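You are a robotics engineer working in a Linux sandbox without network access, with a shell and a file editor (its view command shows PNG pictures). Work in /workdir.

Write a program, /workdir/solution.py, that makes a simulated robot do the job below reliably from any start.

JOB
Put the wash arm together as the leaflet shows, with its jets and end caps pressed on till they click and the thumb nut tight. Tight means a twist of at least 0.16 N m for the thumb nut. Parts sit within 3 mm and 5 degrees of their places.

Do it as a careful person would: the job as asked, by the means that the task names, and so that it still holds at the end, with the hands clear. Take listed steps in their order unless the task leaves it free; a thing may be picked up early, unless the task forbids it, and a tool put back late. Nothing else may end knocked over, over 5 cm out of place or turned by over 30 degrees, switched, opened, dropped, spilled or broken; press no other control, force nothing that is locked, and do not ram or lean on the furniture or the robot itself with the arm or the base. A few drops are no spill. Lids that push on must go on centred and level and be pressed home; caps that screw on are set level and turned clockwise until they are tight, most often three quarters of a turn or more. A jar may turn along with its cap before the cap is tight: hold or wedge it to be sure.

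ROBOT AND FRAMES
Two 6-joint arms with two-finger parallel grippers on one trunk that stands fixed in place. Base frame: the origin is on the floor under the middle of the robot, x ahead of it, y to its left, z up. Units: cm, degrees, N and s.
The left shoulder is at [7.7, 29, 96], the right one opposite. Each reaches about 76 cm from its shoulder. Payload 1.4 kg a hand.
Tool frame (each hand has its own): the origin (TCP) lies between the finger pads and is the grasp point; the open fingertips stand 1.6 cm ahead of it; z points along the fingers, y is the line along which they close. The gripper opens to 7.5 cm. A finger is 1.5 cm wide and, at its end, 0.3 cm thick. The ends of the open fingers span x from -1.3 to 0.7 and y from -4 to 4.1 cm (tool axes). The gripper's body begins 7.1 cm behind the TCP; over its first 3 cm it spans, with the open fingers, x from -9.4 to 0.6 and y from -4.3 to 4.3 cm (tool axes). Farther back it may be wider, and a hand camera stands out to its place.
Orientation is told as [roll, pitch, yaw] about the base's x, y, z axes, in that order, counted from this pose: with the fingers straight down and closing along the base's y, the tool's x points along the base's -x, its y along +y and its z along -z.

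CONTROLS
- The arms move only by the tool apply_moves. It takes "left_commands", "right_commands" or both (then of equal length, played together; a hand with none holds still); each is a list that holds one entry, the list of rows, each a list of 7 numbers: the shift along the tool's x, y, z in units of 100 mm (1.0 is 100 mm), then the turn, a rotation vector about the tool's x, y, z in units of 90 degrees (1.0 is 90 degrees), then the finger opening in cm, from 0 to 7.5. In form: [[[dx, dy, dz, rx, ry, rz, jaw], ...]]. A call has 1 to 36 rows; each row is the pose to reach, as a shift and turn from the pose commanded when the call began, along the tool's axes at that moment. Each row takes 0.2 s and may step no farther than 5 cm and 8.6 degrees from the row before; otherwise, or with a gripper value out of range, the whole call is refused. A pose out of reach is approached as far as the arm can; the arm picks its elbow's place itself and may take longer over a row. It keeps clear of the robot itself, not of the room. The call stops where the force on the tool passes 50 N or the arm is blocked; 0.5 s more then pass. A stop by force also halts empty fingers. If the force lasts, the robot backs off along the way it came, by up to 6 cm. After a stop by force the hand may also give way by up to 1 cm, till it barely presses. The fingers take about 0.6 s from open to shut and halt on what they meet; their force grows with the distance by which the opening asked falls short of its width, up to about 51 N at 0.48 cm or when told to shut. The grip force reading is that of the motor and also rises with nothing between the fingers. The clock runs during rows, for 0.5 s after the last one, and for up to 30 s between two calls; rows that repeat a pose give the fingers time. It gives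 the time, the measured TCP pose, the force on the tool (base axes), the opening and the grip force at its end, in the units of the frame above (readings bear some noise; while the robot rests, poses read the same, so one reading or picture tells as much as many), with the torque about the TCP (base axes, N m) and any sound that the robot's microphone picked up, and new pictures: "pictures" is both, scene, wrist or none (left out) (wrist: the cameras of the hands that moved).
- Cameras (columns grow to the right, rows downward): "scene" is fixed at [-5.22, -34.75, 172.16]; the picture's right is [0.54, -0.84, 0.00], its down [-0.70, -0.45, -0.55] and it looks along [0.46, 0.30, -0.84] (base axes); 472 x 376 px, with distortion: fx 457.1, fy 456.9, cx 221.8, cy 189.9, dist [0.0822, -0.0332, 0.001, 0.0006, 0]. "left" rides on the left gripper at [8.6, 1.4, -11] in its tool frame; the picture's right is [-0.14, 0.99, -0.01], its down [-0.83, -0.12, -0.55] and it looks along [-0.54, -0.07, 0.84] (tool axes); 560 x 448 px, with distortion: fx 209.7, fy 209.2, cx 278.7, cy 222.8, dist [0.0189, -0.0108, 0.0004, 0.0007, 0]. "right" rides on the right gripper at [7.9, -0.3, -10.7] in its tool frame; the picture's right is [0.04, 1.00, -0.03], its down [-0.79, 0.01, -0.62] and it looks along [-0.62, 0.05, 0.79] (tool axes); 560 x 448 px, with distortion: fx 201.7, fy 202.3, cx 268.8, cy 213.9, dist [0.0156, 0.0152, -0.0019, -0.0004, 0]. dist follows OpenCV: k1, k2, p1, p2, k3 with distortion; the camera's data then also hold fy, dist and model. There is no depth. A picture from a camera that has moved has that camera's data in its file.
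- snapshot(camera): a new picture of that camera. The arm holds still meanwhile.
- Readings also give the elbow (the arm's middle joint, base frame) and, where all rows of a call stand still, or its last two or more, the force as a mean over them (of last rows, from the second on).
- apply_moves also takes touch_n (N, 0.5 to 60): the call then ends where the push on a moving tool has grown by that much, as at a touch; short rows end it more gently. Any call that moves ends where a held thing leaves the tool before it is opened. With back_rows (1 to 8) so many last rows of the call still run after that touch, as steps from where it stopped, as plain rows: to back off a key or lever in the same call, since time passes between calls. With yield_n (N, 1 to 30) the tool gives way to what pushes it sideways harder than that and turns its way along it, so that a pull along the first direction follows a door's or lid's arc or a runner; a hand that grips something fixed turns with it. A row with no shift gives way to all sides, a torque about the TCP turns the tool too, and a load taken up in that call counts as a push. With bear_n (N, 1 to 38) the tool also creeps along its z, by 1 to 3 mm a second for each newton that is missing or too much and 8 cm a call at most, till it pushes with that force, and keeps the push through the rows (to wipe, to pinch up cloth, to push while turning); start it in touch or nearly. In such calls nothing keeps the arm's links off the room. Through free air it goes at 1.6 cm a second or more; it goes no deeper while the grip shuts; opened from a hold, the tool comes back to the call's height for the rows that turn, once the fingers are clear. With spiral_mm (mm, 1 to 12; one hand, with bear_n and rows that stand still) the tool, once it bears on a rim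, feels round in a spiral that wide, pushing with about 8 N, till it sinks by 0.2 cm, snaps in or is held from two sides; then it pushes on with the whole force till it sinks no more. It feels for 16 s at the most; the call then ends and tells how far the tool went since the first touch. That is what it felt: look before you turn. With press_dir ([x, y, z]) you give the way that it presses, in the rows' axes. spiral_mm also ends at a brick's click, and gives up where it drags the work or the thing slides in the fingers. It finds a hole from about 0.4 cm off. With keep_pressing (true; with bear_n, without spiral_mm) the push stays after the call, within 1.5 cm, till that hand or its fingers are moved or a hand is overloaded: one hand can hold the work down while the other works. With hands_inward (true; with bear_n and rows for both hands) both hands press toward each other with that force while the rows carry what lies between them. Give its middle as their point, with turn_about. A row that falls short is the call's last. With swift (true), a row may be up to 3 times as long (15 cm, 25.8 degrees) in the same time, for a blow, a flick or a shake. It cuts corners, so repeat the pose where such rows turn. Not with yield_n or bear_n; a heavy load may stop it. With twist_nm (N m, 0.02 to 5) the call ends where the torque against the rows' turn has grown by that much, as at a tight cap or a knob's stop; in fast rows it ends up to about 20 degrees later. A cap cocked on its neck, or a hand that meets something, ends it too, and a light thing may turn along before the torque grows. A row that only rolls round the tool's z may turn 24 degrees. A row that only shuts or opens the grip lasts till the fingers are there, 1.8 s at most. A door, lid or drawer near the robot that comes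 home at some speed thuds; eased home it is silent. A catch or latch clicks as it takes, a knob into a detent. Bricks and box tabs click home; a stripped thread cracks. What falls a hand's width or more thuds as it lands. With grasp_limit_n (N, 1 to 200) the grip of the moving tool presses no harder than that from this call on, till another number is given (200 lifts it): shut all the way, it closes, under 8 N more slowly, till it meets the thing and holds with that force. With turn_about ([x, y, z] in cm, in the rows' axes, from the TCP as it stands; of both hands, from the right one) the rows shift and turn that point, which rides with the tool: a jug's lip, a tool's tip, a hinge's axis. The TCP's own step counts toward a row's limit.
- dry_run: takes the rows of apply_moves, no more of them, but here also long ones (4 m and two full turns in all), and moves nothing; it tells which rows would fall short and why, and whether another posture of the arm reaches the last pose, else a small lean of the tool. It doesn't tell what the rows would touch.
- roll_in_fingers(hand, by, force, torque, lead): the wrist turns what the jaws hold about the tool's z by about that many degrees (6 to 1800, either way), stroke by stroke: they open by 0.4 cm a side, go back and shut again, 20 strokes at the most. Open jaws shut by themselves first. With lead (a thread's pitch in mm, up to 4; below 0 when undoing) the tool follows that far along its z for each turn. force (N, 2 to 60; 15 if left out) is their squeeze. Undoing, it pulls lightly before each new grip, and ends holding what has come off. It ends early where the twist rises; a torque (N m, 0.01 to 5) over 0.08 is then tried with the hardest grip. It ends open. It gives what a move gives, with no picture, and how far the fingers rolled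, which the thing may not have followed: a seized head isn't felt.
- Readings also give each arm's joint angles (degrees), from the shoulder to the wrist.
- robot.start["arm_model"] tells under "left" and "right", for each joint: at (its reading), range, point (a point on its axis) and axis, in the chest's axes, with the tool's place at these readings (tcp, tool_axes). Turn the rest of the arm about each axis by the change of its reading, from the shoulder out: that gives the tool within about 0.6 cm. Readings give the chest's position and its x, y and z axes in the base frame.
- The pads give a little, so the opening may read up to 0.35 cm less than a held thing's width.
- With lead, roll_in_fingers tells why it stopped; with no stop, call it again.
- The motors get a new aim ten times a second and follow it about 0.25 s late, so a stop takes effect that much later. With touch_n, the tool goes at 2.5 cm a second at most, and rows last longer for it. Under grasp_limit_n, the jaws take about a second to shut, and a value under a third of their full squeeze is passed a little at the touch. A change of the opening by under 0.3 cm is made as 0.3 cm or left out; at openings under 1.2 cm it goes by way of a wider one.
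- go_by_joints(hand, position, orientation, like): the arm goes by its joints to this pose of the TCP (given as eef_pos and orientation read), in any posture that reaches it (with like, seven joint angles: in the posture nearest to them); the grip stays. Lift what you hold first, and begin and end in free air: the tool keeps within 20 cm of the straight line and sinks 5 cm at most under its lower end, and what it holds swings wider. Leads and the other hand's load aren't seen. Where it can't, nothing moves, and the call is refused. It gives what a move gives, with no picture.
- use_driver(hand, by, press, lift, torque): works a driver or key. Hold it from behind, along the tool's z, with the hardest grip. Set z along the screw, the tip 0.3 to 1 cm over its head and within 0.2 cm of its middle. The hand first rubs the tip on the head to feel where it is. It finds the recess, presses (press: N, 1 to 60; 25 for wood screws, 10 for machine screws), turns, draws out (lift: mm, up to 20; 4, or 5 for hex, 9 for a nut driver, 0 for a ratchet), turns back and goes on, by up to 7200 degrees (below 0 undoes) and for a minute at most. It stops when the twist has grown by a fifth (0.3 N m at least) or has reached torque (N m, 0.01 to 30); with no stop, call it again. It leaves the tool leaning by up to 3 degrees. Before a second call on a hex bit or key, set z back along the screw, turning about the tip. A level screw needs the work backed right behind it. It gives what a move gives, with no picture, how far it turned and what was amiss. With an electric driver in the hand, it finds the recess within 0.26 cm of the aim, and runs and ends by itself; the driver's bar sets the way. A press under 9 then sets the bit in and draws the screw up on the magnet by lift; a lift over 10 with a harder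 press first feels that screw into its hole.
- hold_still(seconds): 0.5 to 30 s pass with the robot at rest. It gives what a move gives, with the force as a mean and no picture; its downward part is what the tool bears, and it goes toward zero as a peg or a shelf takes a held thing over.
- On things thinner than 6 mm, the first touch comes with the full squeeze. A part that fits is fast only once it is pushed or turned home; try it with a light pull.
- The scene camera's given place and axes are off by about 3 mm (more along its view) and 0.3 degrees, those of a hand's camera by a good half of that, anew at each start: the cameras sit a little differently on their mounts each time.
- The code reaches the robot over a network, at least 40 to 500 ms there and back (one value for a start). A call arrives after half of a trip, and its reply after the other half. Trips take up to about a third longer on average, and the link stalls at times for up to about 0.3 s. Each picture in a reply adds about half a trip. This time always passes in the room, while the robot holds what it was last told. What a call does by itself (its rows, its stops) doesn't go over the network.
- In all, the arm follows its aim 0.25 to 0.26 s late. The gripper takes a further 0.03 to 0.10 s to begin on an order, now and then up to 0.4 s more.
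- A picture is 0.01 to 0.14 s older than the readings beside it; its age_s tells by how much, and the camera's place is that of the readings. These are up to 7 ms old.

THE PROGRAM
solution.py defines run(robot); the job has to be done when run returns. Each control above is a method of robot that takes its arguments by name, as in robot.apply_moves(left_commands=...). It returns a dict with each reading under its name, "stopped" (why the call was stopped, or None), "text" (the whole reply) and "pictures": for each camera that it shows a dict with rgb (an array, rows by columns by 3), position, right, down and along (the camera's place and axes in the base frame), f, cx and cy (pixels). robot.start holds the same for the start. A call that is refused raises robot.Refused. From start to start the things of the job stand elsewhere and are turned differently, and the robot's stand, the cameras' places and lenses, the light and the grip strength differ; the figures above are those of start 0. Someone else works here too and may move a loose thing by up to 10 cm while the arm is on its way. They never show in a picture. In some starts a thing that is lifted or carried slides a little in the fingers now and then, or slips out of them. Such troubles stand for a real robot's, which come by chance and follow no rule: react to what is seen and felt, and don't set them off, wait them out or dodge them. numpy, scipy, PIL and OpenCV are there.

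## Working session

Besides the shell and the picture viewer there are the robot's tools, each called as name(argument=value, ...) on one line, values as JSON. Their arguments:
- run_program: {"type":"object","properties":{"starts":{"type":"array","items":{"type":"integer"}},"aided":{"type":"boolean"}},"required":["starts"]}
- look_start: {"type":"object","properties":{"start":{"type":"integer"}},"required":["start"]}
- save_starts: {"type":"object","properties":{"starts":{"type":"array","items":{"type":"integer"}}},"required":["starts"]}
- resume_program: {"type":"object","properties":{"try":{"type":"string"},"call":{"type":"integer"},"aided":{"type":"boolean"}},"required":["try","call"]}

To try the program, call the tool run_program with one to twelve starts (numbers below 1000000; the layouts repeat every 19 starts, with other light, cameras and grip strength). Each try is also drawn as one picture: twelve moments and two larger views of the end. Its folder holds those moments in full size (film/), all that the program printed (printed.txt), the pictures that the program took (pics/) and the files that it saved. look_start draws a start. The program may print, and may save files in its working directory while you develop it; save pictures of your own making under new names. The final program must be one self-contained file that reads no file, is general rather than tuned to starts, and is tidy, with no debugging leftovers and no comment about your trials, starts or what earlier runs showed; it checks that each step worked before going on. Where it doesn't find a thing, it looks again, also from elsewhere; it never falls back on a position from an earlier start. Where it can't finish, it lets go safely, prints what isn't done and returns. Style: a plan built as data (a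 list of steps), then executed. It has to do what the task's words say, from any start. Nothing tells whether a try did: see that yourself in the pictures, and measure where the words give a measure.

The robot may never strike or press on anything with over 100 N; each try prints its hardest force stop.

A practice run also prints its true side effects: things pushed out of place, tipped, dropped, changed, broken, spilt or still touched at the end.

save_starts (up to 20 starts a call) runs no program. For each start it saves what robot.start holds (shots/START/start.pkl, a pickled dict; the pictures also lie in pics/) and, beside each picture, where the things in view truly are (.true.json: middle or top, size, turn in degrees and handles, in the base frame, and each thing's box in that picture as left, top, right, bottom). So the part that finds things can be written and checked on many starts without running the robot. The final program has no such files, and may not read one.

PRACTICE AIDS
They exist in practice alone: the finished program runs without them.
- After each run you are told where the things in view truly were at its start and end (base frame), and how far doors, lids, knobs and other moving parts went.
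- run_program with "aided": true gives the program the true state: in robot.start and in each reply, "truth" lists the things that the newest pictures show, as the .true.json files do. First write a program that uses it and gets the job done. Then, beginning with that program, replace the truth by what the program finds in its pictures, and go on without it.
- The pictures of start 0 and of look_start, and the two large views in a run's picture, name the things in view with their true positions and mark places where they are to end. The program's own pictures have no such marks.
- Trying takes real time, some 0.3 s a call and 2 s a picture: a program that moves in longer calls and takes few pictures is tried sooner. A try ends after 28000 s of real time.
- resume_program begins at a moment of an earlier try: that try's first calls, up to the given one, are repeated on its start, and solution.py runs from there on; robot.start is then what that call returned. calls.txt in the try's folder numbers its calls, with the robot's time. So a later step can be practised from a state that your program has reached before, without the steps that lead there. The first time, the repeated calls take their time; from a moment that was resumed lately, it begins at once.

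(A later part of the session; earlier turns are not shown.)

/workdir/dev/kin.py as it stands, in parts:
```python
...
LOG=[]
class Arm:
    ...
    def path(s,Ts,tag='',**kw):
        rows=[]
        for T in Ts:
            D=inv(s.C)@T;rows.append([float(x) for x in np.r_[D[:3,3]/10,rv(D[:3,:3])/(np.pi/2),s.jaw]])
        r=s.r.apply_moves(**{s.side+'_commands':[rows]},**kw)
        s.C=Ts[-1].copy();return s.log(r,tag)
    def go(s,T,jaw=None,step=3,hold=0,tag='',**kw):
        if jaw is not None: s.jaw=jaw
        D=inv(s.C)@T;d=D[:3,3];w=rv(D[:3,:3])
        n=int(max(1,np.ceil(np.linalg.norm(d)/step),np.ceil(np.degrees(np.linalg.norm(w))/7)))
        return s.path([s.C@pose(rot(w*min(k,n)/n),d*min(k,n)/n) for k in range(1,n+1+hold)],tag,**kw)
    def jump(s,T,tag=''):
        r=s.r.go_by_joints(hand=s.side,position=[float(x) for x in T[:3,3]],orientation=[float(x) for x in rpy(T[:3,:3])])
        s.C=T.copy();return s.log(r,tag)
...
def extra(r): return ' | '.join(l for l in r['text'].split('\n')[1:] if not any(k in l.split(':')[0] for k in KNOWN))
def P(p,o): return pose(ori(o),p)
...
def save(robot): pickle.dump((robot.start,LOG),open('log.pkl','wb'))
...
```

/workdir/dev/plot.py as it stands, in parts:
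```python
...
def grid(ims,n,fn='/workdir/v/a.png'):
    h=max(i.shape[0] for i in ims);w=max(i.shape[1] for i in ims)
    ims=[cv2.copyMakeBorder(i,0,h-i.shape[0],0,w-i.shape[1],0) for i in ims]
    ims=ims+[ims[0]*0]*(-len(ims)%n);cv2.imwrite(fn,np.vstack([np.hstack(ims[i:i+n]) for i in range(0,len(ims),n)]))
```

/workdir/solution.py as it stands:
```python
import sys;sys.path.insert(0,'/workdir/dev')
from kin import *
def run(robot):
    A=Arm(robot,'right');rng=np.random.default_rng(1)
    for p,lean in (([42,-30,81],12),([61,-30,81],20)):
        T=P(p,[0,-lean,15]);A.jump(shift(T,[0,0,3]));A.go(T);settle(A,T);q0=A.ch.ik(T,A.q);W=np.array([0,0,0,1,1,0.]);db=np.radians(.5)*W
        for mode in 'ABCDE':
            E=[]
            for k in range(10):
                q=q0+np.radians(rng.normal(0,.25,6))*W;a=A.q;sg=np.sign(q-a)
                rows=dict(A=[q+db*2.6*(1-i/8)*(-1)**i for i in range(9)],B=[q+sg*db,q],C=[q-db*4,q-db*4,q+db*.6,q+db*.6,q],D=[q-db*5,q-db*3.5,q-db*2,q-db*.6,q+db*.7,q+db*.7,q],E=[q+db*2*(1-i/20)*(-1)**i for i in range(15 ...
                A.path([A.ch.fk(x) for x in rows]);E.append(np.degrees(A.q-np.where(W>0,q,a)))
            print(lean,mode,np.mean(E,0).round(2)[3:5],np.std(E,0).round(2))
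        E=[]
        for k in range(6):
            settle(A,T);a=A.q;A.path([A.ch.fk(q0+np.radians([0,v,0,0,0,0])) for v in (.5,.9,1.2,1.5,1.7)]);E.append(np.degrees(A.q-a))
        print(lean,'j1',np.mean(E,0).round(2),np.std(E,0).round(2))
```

View /workdir/start0/pics/000_scene.png

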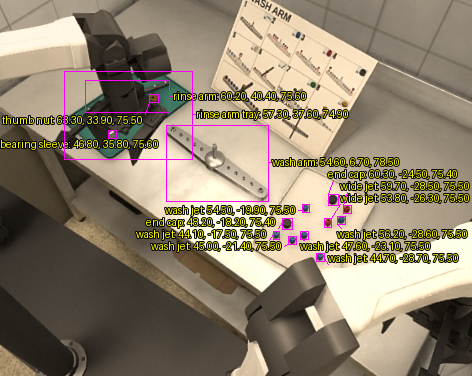

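View /workdir/start0/pics/000_left.png

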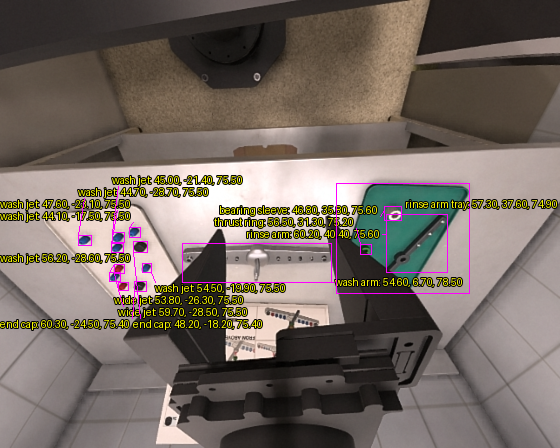

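View /workdir/start0/pics/000_right.png

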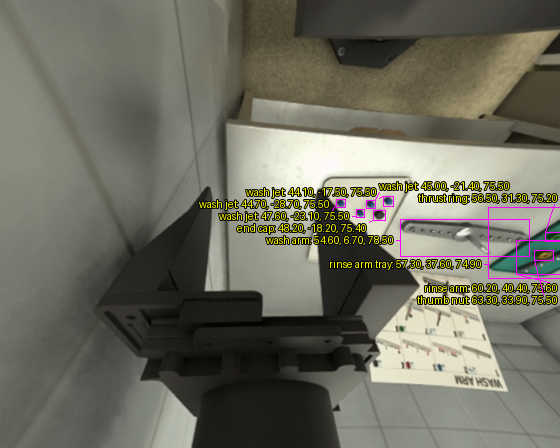

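```bash
cd /workdir && ls shots/0 shots/0/pics runs/007_start14 runs/007_start14/pics | head -80; cat shots/0/pics/*scene*.true.json | head -c 5000
```

```text
runs/007_start14:
calls.txt
film
film.png
pics
printed.txt
solution.py

runs/007_start14/pics:
000_left.json
000_left.png
000_right.json
000_right.png
000_scene.json
000_scene.png
002_right.json
002_right.png
006_right.json
006_right.png
011_right.json
011_right.png
013_right.json
013_right.png
014_right.json
014_right.png
017_right.json
017_right.png
025_right.json
025_right.png
029_right.json
029_right.png
032_right.json
032_right.png
036_right.json
036_right.png
041_right.json
041_right.png
042_right.json
042_right.png
044_right.json
044_right.png
047_right.json
047_right.png
054_right.json
054_right.png
059_right.json
059_right.png
061_right.json
061_right.png
066_right.json
066_right.png
071_right.json
071_right.png
072_right.json
072_right.png
074_right.json
074_right.png
076_right.json
076_right.png
084_right.json
084_right.png
087_right.json
087_right.png
090_right.json
090_right.png
094_right.json
094_right.png
098_right.json
098_right.png
100_right.json
100_right.png
101_right.json
101_right.png
103_right.json
103_right.png
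111_right.json
111_right.png
114_right.json
114_right.png
117_right.json
{"time_s": 0.0, "things": [{"name": "wash arm", "centre": [54.6, 6.7, 78.5], "size": [34.2, 5.5, 8.4], "yaw": -98.0, "tilt": 0, "foot_top_z": [74.3, 82.7], "box": [166, 125, 268, 201]}, {"name": "bearing sleeve", "centre": [46.8, 35.8, 75.6], "size": [2.3, 2.3, 2.0], "yaw": -77.0, "tilt": 0, "foot_top_z": [74.7, 76.6], "box": [108, 130, 116, 138]}, {"name": "rinse arm", "centre": [60.2, 40.4, 75.6], "size": [3.1, 25.4, 1.8], "yaw": 61.0, "tilt": 0, "foot_top_z": [74.7, 76.5], "box": [85, 80, 169, 112]}, {"name": "thrust ring", "centre": [56.5, 31.3, 75.2], "size": [2.4, 2.4, 1.1], "yaw": 130.0, "tilt": 0, "foot_top_z": [74.7, 75.7]}, {"name": "wash jet", "centre": [44.1, -17.5, 75.5], "size": [1.6, 1.6, 1.7], "yaw": -130.0, "tilt": 0, "foot_top_z": [74.7, 76.3], "box": [273, 231, 279, 239]}, {"name": "wash jet", "centre": [56.2, -28.6, 75.5], "size": [1.6, 1.6, 1.7], "yaw": 95.0, "tilt": 0, "foot_top_z": [74.7, 76.3], "box": [337, 216, 345, 224]}, {"name": "wash jet", "centre": [47.6, -23.1, 75.5], "size": [1.6, 1.6, 1.7], "yaw": 178.0, "tilt": 0, "foot_top_z": [74.7, 76.3], "box": [300, 231, 308, 239]}, {"name": "wash jet", "centre": [54.5, -19.9, 75.5], "size": [1.6, 1.6, 1.7], "yaw": 46.0, "tilt": 0, "foot_top_z": [74.7, 76.3], "box": [302, 204, 309, 212]}, {"name": "wash jet", "centre": [44.7, -28.7, 75.5], "size": [1.6, 1.6, 1.7], "yaw": 125.0, "tilt": 0, "foot_top_z": [74.7, 76.3], "box": [316, 253, 324, 261]}, {"name": "wash jet", "centre": [45.0, -21.4, 75.5], "size": [1.6, 1.6, 1.7], "yaw": -50.0, "tilt": 0, "foot_top_z": [74.7, 76.3], "box": [288, 236, 296, 244]}, {"name": "wide jet", "centre": [53.8, -26.3, 75.5], "size": [1.6, 1.6, 1.7], "yaw": -11.0, "tilt": 0, "foot_top_z": [74.7, 76.3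], "box": [324, 218, 331, 227]}, {"name": "wide jet", "centre": [59.7, -28.5, 75.5], "size": [1.6, 1.6, 1.7], "yaw": 50.0, "tilt": 0, "foot_top_z": [74.7, 76.3], "box": [343, 205, 351, 213]}, {"name": "end cap", "centre": [48.2, -18.2, 75.4], "size": [2.2, 2.2, 1.5], "yaw": -3.0, "tilt": 0, "foot_top_z": [74.7, 76.1], "box": [282, 218, 292, 229]}, {"name": "end cap", "centre": [60.3, -24.5, 75.4], "size": [2.2, 2.2, 1.5], "yaw": 65.0, "tilt": 0, "foot_top_z": [74.7, 76.1], "box": [328, 194, 338, 205]}, {"name": "thumb nut", "centre": [63.3, 33.9, 75.5], "size": [2.9, 2.9, 1.6], "yaw": -29.0, "tilt": 0, "foot_top_z": [74.7, 76.2], "box": [149, 94, 158, 102]}, {"name": "rinse arm tray", "centre": [57.3, 37.6, 74.9], "size": [20.0, 32.0, 1.2], "yaw": -100.0, "tilt": 0, "foot_top_z": [74.3, 75.5], "box": [64, 71, 192, 159]}]}
```

```bash
cd /workdir && ls runs/007_start14/pics/*.png | wc -l && python3 -c "
import sys;sys.path.insert(0,'dev')
from plot import *
import glob
f=sorted(glob.glob('runs/007_start14/pics/*right.png'))
print([x[-13:-10] for x in f])
grid([cv2.imread(x) for x in f[1:7]],3)
"; cat runs/007_start14/solution.py
```

```text
37
['000', '002', '006', '011', '013', '014', '017', '025', '029', '032', '036', '041', '042', '044', '047', '054', '059', '061', '066', '071', '072', '074', '076', '084', '087', '090', '094', '098', '100', '101', '103', '111', '114', '117', '120']
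import sys;sys.path.insert(0,'/workdir/dev')
from kin import *
def run(robot):
    A=Arm(robot,'right');s=34.6/35;zt=73.35
    dq=np.radians([1.23,0.75,0.02,-0.8,2.11,1.16])
    def aim(p,lean=15,az=None):
        az=np.degrees(np.arctan2(p[1]+30,p[0]-6)) if az is None else az
        T=P(p,[0,-lean,az])@pose(None,[0,0,-1.2])
        F=A.ch.fk(A.ch.ik(T,A.q)-dq);F[:3,3]=T[:3,3]-[.26,0,0];return F
    a=np.radians(-77.4);c=np.array([50.52,-.65,zt]);u=np.array([np.cos(a),np.sin(a),0])
    jets=[t for t in robot.start['truth'] if t['name']=='wash jet']
    for t,x,off in zip(jets,(4.8,7.4,10,12.6,-4.8),([0,0],[.1,0],[0,.2],[-.15,0],[.3,0])):
        p=np.array(t['centre']);T=aim(p)
        A.go(shift(T,[0,0,9]),jaw=3);A.go(shift(T,[0,0,3]),pictures='wrist');p=np.array(thing(A.last,'wash jet',p)['centre']);T=aim(p)
        settle(A,shift(T,[0,0,3]));A.go(shift(T,[0,0,-.55]),step=.5);A.show('down')
        r=A.go(A.C,jaw=0,hold=2,pictures='wrist');print(r['right_width'],r['right_gripper_force'],p,thing(r,'wash jet',p))
        A.go(shift(T,[0,0,10]))
        g=c+u*x*s+[0,0,(2.55+.85)*s+.8]+np.r_[off,0];T=aim(g,az=25)
        A.go(shift(T,[0,0,7]));A.go(shift(T,[0,0,1.5]))
        for k in range(3):
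            r=settle(A,T,amp=1.3,pictures='wrist');j=thing(r,'wash jet',g);e=g-j['centre'];print('  e',e,j['tilt'])
            if k<2: T=shift(T,e)
        T1=shift(T,[0,0,-1.2]);A.go(T1,step=.25)
        for F in (0,4,8,14,20,26,32):
            r=A.go(pushq(A,T1,[0,0,-F]),step=.5,hold=1,pictures='wrist' if F in(0,32) else 'none');j=thing(r,'wash jet',g)
            print('  F',F,A.T[:3,3].round(2),r['right_force'],j and ((np.array(j['centre'])-c-u*x*s).round(2),j['tilt']),extra(r))
        A.go(shift(T1,[0,0,-.3]),step=1);A.go(A.C,jaw=2.4,hold=1);r=A.go(shift(T,[0,0,7]),step=1,pictures='wrist');j=thing(r,'wash jet',g)
        print(' end',(np.array(j['centre'])-c-u*x*s).round(2),j['tilt'],thing(r,'wash arm')['centre'])
    save(robot)
```

View /workdir/v/a.png

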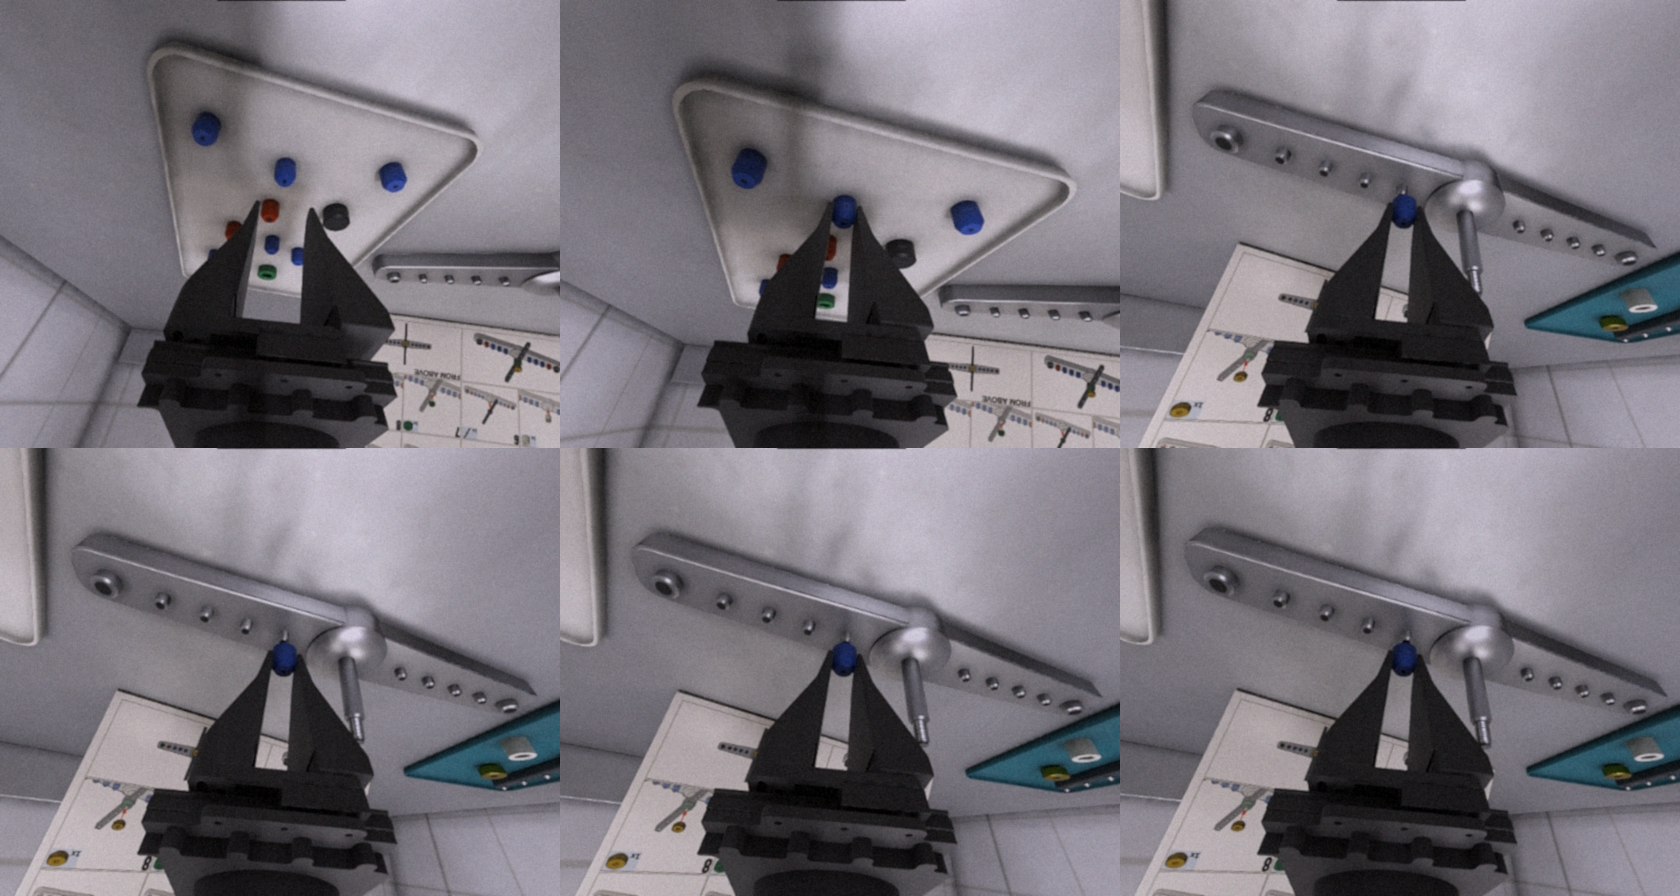

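```bash
cd /workdir && cat > dev/lay.py <<'E'
import json,glob,numpy as np,sys
def things(k):
    T=[]
    for f in glob.glob(f'/workdir/shots/{k}/pics/*.true.json'):
        for t in json.load(open(f))['things']:
            if not any(u['name']==t['name'] and u['centre']==t['centre'] for u in T): T.append(t)
    return T
if __name__=='__main__':
  for k in range(19):
    T=things(k);w=[t for t in T if t['name']=='wash arm'][0];c=np.array(w['centre'][:2]);a=np.radians(w['yaw']);u=np.array([np.cos(a),np.sin(a)]);u*=np.sign(u[1]);s=w['size'][0]/35
    r=lambda p,y:round(float(np.hypot(p[0]-6,p[1]-y)))
    print(k,c,round(w['yaw']%180),'s%.2f'%s,'L',[r(c+u*x*s,30) for x in(-15.6,0,15.6)],'R',[r(c+u*x*s,-30) for x in(-15.6,0,15.6)],' '.join(t['name'].split()[-1][:4]+('L%d'%r(t['centre'],30) if t['centre'][1]>c[1] else 'R%d/%d'%(r(t['centre'],-30),r(t['centre'],30))) for t in T if t['name'] in('bearing sleeve','thrust ring','thumb nut','rinse arm','end cap')),'jets',sorted(r(t['centre'],-30) for t in T if t['name'].endswith(' jet'))[::7])
E
python3 dev/lay.py
```

```text
0 [54.6  6.7] 82 s0.98 L [60, 54, 51] R [51, 61, 72] sleeL41 armL55 ringL51 capR44/64 capR55/77 nutL57 jets [39, 54]
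1 [47.3 18.6] 106 s0.93 L [52, 43, 37] R [57, 64, 73] sleeL27 armL41 ringR58/65 capR47/56 capL35 nutL44 jets [37, 54]
2 [50.8  5.1] 124 s1.03 L [66, 51, 38] R [58, 57, 60] sleeL54 armL55 ringR48/74 capR39/59 capL45 nutL64 jets [32, 48]
3 [47.  23.6] 90 s0.93 L [46, 41, 42] R [57, 67, 79] sleeL30 armL39 ringR51/51 capL41 capR59/66 nutL47 jets [39, 58]
4 [48.5 20.9] 81 s1.05 L [47, 43, 46] R [53, 66, 81] sleeR46/52 armL48 ringL43 capL36 capR53/66 nutL54 jets [32, 48]
5 [50.3 18. ] 117 s1.07 L [58, 46, 37] R [62, 65, 73] sleeR48/61 armL41 ringR59/72 capL28 capL38 nutL45 jets [37, 55]
6 [46.3 27.8] 123 s0.95 L [51, 40, 34] R [66, 70, 77] sleeL30 armL44 ringR54/58 capR47/47 capL35 nutL43 jets [37, 55]
7 [46.5 -2.1] 73 s0.99 L [59, 52, 48] R [38, 49, 62] sleeR34/66 armL42 ringL33 capL41 capR45/77 nutL51 jets [30, 46]
8 [56.5  6.1] 71 s1.05 L [60, 56, 56] R [50, 62, 76] sleeL41 armL53 ringL50 capR44/64 capR51/78 nutL58 jets [30, 47]
9 [50.5 23.5] 95 s0.99 L [51, 45, 44] R [60, 70, 81] sleeL39 armL48 ringR57/62 capR47/54 capL46 nutL55 jets [39, 60]
10 [49.6 18.3] 95 s1.03 L [53, 45, 42] R [55, 65, 77] sleeL41 armL45 ringR43/59 capL31 capR54/65 nutL48 jets [36, 55]
11 [45.5  5.1] 72 s0.97 L [53, 47, 45] R [40, 53, 66] sleeR50/74 armL37 ringL39 capR38/66 capL27 nutL44 jets [32, 52]
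12 [46.9 10.6] 71 s1.06 L [50, 45, 46] R [43, 58, 73] sleeR45/59 armL39 ringR57/72 capL31 capL37 nutL50 jets [36, 54]
13 [54.1  6.2] 64 s0.99 L [56, 54, 56] R [47, 60, 74] sleeL41 armL52 ringR47/68 capR36/59 capL46 nutL53 jets [29, 46]
14 [50.5 -0.6] 102 s0.99 L [66, 54, 44] R [50, 53, 61] sleeL45 armL42 ringR53/79 capR41/68 capL37 nutL51 jets [34, 51]
15 [48.5  0.5] 48 s1.05 L [52, 52, 56] R [36, 52, 68] sleeL35 armL43 ringL47 capR46/68 capR58/79 nutL53 jets [39, 58]
16 [45.3 16.8] 95 s1.05 L [50, 41, 38] R [51, 61, 74] sleeL26 armL37 ringR58/68 capR49/58 capL33 nutL45 jets [40, 57]
17 [41.2 15.6] 80 s0.95 L [44, 38, 38] R [45, 58, 71] sleeR33/50 armL43 ringR36/60 capL31 capL38 nutL45 jets [21, 38]
18 [47.2  3.8] 105 s0.95 L [61, 49, 39] R [49, 53, 61] sleeR32/53 armL46 ringL41 capL32 capR41/66 nutL47 jets [22, 38]
```

save_starts(starts=[1000,1001,1002,1003,1004,1005,1006,1007,1008,1009,1010,1011,1012,1013,1014,1015,1016,1017,1018,1019])

```text
shots/1000: start.pkl, pics/000_scene.true.json, pics/000_right.true.json, pics/000_left.true.json
shots/1001: start.pkl, pics/000_scene.true.json, pics/000_right.true.json, pics/000_left.true.json
shots/1002: start.pkl, pics/000_scene.true.json, pics/000_right.true.json, pics/000_left.true.json
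shots/1003: start.pkl, pics/000_scene.true.json, pics/000_right.true.json, pics/000_left.true.json
shots/1004: start.pkl, pics/000_scene.true.json, pics/000_right.true.json, pics/000_left.true.json
shots/1005: start.pkl, pics/000_scene.true.json, pics/000_right.true.json, pics/000_left.true.json
shots/1006: start.pkl, pics/000_scene.true.json, pics/000_right.true.json, pics/000_left.true.json
shots/1007: start.pkl, pics/000_scene.true.json, pics/000_right.true.json, pics/000_left.true.json
shots/1008: start.pkl, pics/000_scene.true.json, pics/000_right.true.json, pics/000_left.true.json
shots/1009: start.pkl, pics/000_scene.true.json, pics/000_right.true.json, pics/000_left.true.json
shots/1010: start.pkl, pics/000_scene.true.json, pics/000_right.true.json, pics/000_left.true.json
shots/1011: start.pkl, pics/000_scene.true.json, pics/000_right.true.json, pics/000_left.true.json
shots/1012: start.pkl, pics/000_scene.true.json, pics/000_right.true.json, pics/000_left.true.json
shots/1013: start.pkl, pics/000_scene.true.json, pics/000_right.true.json, pics/000_left.true.json
shots/1014: start.pkl, pics/000_scene.true.json, pics/000_right.true.json, pics/000_left.true.json
shots/1015: start.pkl, pics/000_scene.true.json, pics/000_right.true.json, pics/000_left.true.json
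shots/1016: start.pkl, pics/000_scene.true.json, pics/000_right.true.json, pics/000_left.true.json
shots/1017: start.pkl, pics/000_scene.true.json, pics/000_right.true.json, pics/000_left.true.json
shots/1018: start.pkl, pics/000_scene.true.json, pics/000_right.true.json, pics/000_left.true.json
shots/1019: start.pkl, pics/000_scene.true.json, pics/000_right.true.json, pics/000_left.true.json
```

```bash
cd /workdir && sed -i 's/for k in range(19):/for k in eval(sys.argv[1]):/; s/print(k,c,/print(k,k%19,c,/' dev/lay.py && python3 dev/lay.py "range(1000,1020)"
```

```text
1000 12 [46.9 10.6] 71 s1.06 L [50, 45, 46] R [43, 58, 73] sleeR45/59 armL39 ringR57/72 capL31 capL37 nutL50 jets [36, 54]
1001 13 [54.1  6.2] 64 s0.99 L [56, 54, 56] R [47, 60, 74] sleeL41 armL52 ringR47/68 capR36/59 capL46 nutL53 jets [29, 46]
1002 14 [50.5 -0.6] 103 s0.99 L [66, 54, 44] R [50, 53, 60] sleeL45 armL42 ringR53/79 capR41/68 capL37 nutL51 jets [34, 51]
1003 15 [48.5  0.5] 48 s1.05 L [52, 52, 56] R [36, 52, 68] sleeL35 armL43 ringL47 capR46/68 capR58/79 nutL53 jets [39, 58]
1004 16 [45.3 16.8] 95 s1.05 L [50, 41, 38] R [51, 61, 74] sleeL26 armL37 ringR58/68 capR49/58 capL33 nutL45 jets [40, 57]
1005 17 [41.2 15.6] 80 s0.95 L [44, 38, 38] R [45, 58, 71] sleeR33/50 armL43 ringR36/60 capL31 capL38 nutL45 jets [21, 38]
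1006 18 [47.2  3.9] 105 s0.95 L [60, 49, 39] R [49, 53, 61] sleeR32/53 armL46 ringL41 capL32 capR41/66 nutL47 jets [22, 38]
1007 0 [54.6  6.7] 82 s0.98 L [60, 54, 51] R [51, 61, 72] sleeL41 armL55 ringL51 capR44/64 capR55/77 nutL57 jets [39, 54]
1008 1 [47.3 18.6] 106 s0.93 L [52, 43, 37] R [57, 64, 73] sleeL27 armL41 ringR58/65 capR47/56 capL35 nutL44 jets [37, 54]
1009 2 [50.8  5.1] 124 s1.03 L [66, 51, 38] R [58, 57, 60] sleeL54 armL55 ringR48/74 capR39/59 capL45 nutL64 jets [32, 48]
1010 3 [47.  23.6] 90 s0.93 L [46, 41, 42] R [57, 67, 79] sleeL30 armL39 ringR51/51 capL41 capR59/66 nutL47 jets [39, 58]
1011 4 [48.5 20.9] 81 s1.05 L [47, 43, 46] R [53, 66, 81] sleeR46/52 armL48 ringL43 capL36 capR53/66 nutL54 jets [32, 48]
1012 5 [50.3 18. ] 117 s1.07 L [58, 46, 37] R [62, 65, 73] sleeR48/61 armL41 ringR59/72 capL28 capL38 nutL45 jets [37, 55]
1013 6 [46.3 27.8] 123 s0.95 L [51, 40, 34] R [66, 70, 77] sleeL30 armL44 ringR54/58 capR47/47 capL35 nutL43 jets [37, 55]
1014 7 [46.5 -2.1] 73 s0.99 L [59, 52, 48] R [38, 49, 62] sleeR34/66 armL42 ringL33 capL41 capR45/77 nutL51 jets [30, 46]
1015 8 [56.5  6.1] 71 s1.05 L [60, 56, 56] R [50, 62, 76] sleeL41 armL53 ringL50 capR44/64 capR51/78 nutL58 jets [30, 47]
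1016 9 [50.5 23.5] 95 s0.99 L [51, 45, 44] R [60, 70, 81] sleeL39 armL48 ringR57/62 capR47/54 capL46 nutL55 jets [39, 60]
1017 10 [49.6 18.3] 95 s1.03 L [53, 45, 42] R [55, 65, 77] sleeL41 armL45 ringR43/59 capL31 capR54/65 nutL48 jets [36, 55]
1018 11 [45.5  5.1] 72 s0.97 L [53, 47, 45] R [40, 53, 66] sleeR50/74 armL37 ringL39 capR38/66 capL27 nutL44 jets [32, 52]
1019 12 [46.9 10.6] 71 s1.06 L [50, 45, 46] R [43, 58, 73] sleeR45/59 armL39 ringR57/72 capL31 capL37 nutL50 jets [36, 54]
```

```bash
cd /workdir && cat leaf.py; ls v
```

```text
import cv2,numpy as np
ref=cv2.imread('shots/16/pics/000_scene.png')
src=np.float32([[855-661,526-526],[1106-661,532-526],[1087-661,688-526],[871-661,686-526]])/1.4
W,H=640,480
Hm=cv2.getPerspectiveTransform(src,np.float32([[0,0],[W,0],[W,H],[0,H]]))
R=cv2.warpPerspective(ref,Hm,(W,H),flags=cv2.INTER_CUBIC)
q={1:[[735,77],[1000,12],[1020,172],[806,232]],2:[[1440,45],[1686,32],[1684,180],[1478,194]],4:[[978,563],[1156,640],[1088,794],[932,706]],5:[[1660,554],[1867,645],[1794,803],[1614,706]],
6:[[164,121],[379,70],[392,201],[203,250]],11:[[1728,512],[1946,658],[1842,802],[1658,672]],13:[[746,52],[1011,-8],[1029,141],[818,199]],14:[[1471,19],[1742,-8],[1738,152],[1517,176]]}
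out=[R]
g=lambda a:cv2.GaussianBlur(cv2.cvtColor(a,cv2.COLOR_BGR2GRAY).astype(np.float32),(0,0),2)-cv2.GaussianBlur(cv2.cvtColor(a,cv2.COLOR_BGR2GRAY).astype(np.float32),(0,0),15)
for s,c in q.items():
    k=s%6;c=(np.float32(c)-np.float32([661*(k%3),526*(k//3)]))/1.4
    im=cv2.imread(f'shots/{s}/pics/000_scene.png')
    h=cv2.getPerspectiveTransform(c,np.float32([[0,0],[W,0],[W,H],[0,H]]))
    a=cv2.warpPerspective(im,h,(W,H),flags=cv2.INTER_CUBIC)
    _,w=cv2.findTransformECC(g(R),g(a),np.eye(3,dtype=np.float32),cv2.MOTION_HOMOGRAPHY)
    out.append(cv2.warpPerspective(im,np.linalg.inv(w)@h,(W,H),flags=cv2.INTER_CUBIC))
cv2.imwrite('v/a.png',np.vstack([np.hstack(out[i*3:i*3+3]) for i in range(3)]))
ims=[cv2.rotate(cv2.imread(f'runs/002_start0/pics/{n}.png'),cv2.ROTATE_180) for n in ['007_left','010_left']]
a=cv2.resize(ims[0][0:220,240:530],None,fx=3.5,fy=3.5,interpolation=cv2.INTER_CUBIC);b=cv2.resize(ims[1][0:220,350:560],None,fx=3.5,fy=3.5,interpolation=cv2.INTER_CUBIC)
c=cv2.resize(ims[0][240:360,210:560],None,fx=5,fy=5,interpolation=cv2.INTER_CUBIC)
cv2.imwrite('v/b.png',np.vstack([np.hstack([b,a]),c]))
a.png
b.png
m0.png
m1.png
m2.png
m3.png
```

```bash
cd /workdir && cat > dev/leaf2.py <<'E'
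import cv2,numpy as np,glob
from plot import grid
ref=cv2.imread('shots/16/pics/000_scene.png')
src=np.float32([[855-661,526-526],[1106-661,532-526],[1087-661,688-526],[871-661,686-526]])/1.4
W,H=400,300
R=cv2.warpPerspective(ref,cv2.getPerspectiveTransform(src,np.float32([[0,0],[W,0],[W,H],[0,H]])),(W,H),flags=cv2.INTER_CUBIC)
S=cv2.AffineFeature_create(cv2.SIFT_create(),2);k0,d0=S.detectAndCompute(R,None);S=cv2.SIFT_create()
out=[]
for s in range(1000,1020):
    best=(0,)
    for c in('scene','left','right'):
        im=cv2.resize(cv2.imread(f'shots/{s}/pics/000_{c}.png'),None,fx=2,fy=2,interpolation=cv2.INTER_CUBIC);k,d=S.detectAndCompute(im,None)
        m=[a for a in cv2.BFMatcher().match(d,d0) if a.distance<210]
        if len(m)<8: continue
        h,i=cv2.findHomography(np.float32([k[a.queryIdx].pt for a in m]),np.float32([k0[a.trainIdx].pt for a in m]),cv2.USAC_MAGSAC,4)
        if h is not None and i.sum()>best[0]: best=(i.sum(),cv2.warpPerspective(im,h,(W,H)))
    if best[0]>12: cv2.putText(best[1],str(s),(200,20),0,.6,(0,0,255));out.append(best[1])
grid(out,5)
E
python3 dev/leaf2.py
```

```text
(no output)
```

View /workdir/v/a.png

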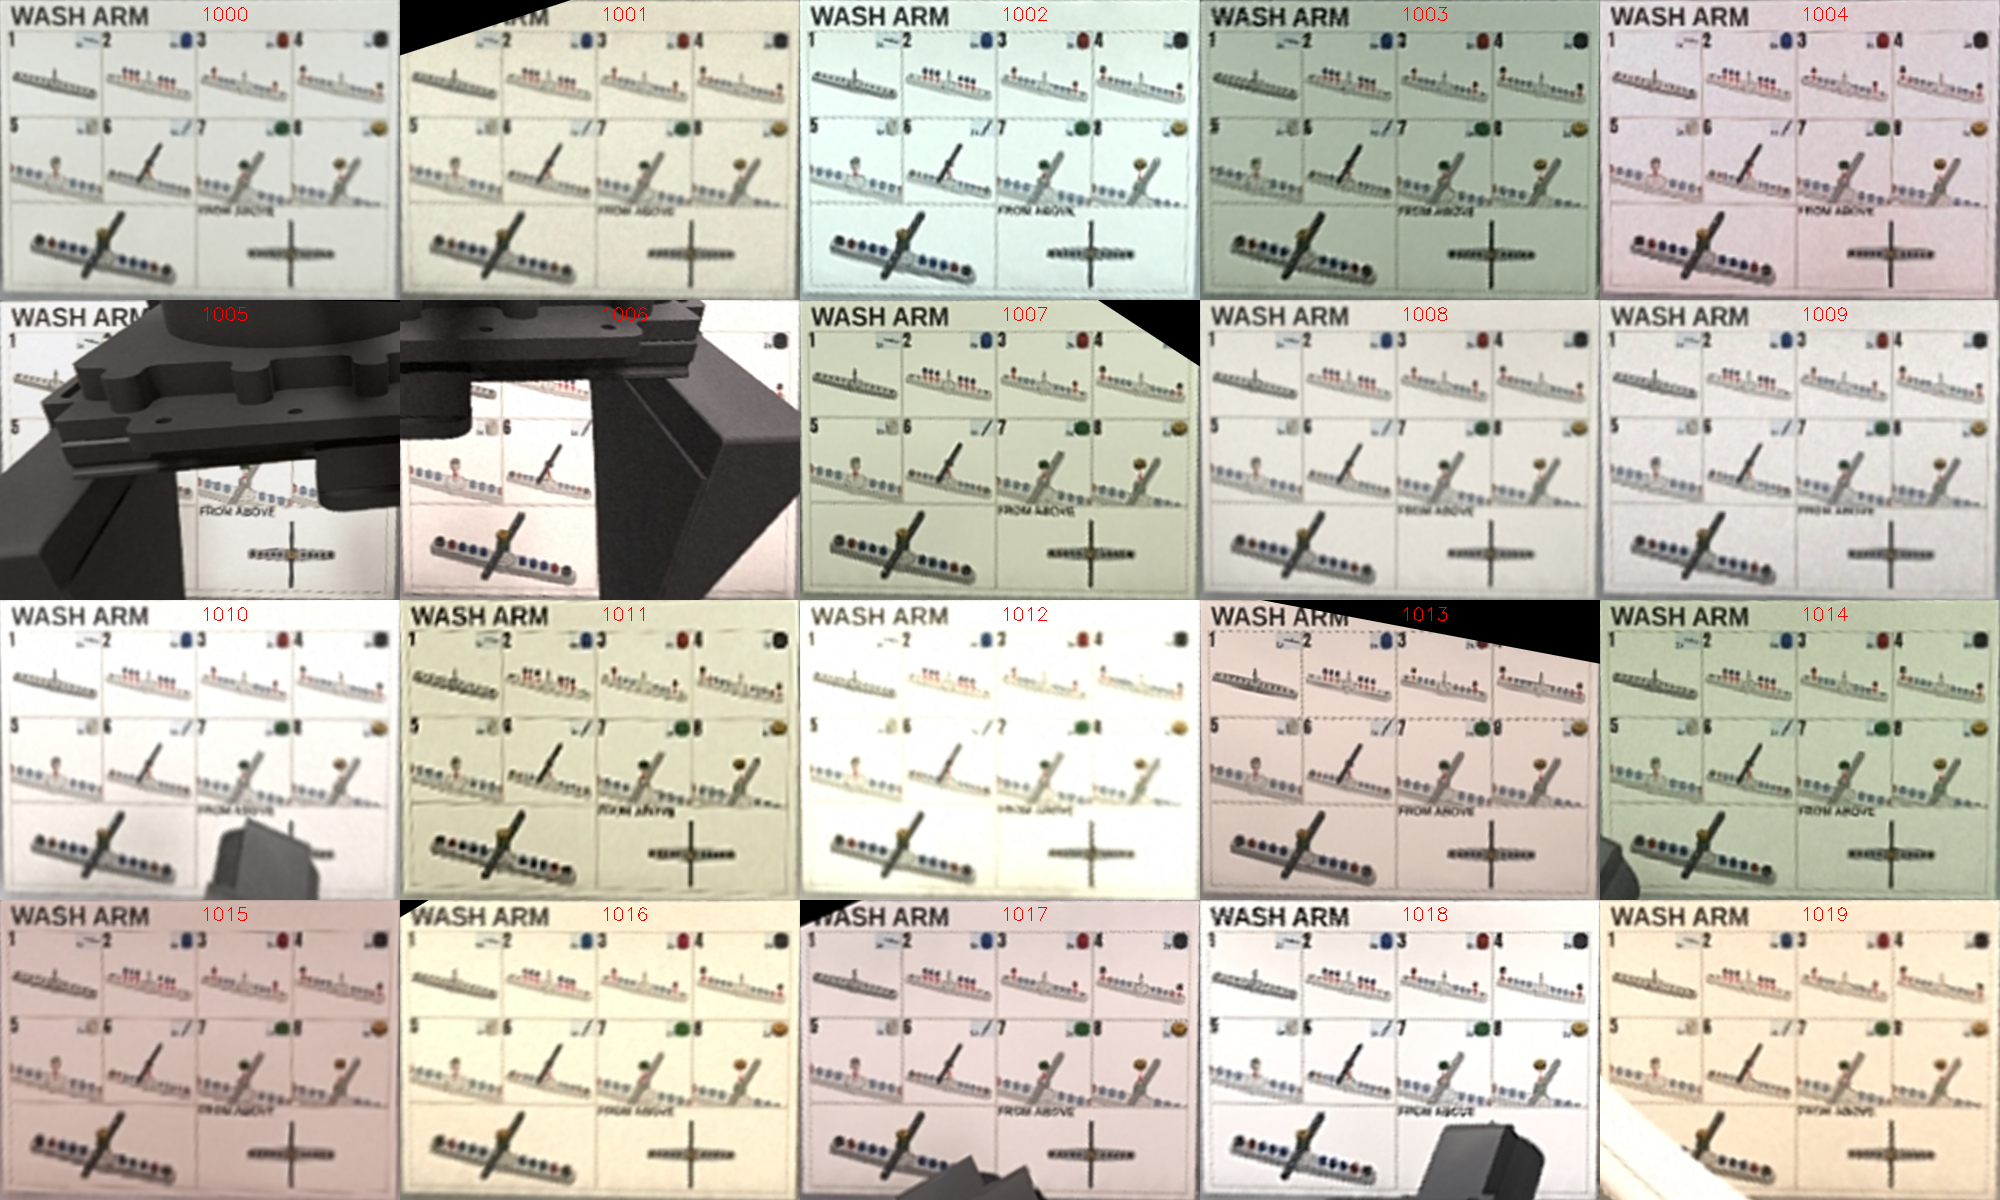

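```bash
cd /workdir && df -h . | tail -1
cat > solution.py <<'E'
import sys;sys.path.insert(0,'/workdir/dev')
from kin import *
def run(robot):
    arms={s:Arm(robot,s) for s in('left','right')};Y=dict(left=30,right=-30);truth={}
    def pol(s,r,az,z,lean): return P([6+r*np.cos(np.radians(az)),Y[s]+r*np.sin(np.radians(az)),z],[0,-lean,az])
    def note(r):
        for t in r['truth']: truth[t['name'],tuple(np.round(t['centre'][:2]))]=t
    for s,A in arms.items(): A.jump(pol(s,22,Y[s]*.7,97,0))
    for s,azs in(('left',(35,10,-15,-40)),('right',(-15,10,35,60))):
        A=arms[s];A.jaw=0
        note(A.go(pol(s,28,azs[1],94,10),pictures='wrist',tag='survey'))
        for az in azs: note(A.go(pol(s,42,az,92,20),pictures='wrist',tag='survey'))
        done=set()
        for t in list(truth.values()):
            c=np.array(t['centre']);r=np.hypot(c[0]-6,c[1]-Y[s]);az=np.degrees(np.arctan2(c[1]-Y[s],c[0]-6))
            own=(c[1]>[u for u in truth.values() if u['name']=='wash arm'][0]['centre'][1])==(s=='left')
            if t['name'] in done or not(t['name']=='wash arm' or own and t['name'] in('bearing sleeve','thrust ring','end cap','thumb nut','rinse arm')): continue
            done.add(t['name']);T=pol(s,np.clip(r,32,54),az,88 if t['name']=='wash arm' else 82,20)
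            U=A.C.copy();U[2,3]=89;A.go(U);U=T.copy();U[2,3]=89;A.go(U,jaw=3.5);A.go(T,pictures='wrist',tag=t['name'])
        U=A.C.copy();U[2,3]=92;A.go(U);A.go(pol(s,22,Y[s]*.7,97,0))
    for l in LOG:
        if l['r']['stopped'] or 'reach' in l['r']['text']: print(l['side'],l['C'][:3,3],l['r']['stopped'],extra(l['r']))
    save(robot)
E
```

```text
/dev/vda        252G  2.3G   79G   3% /
```

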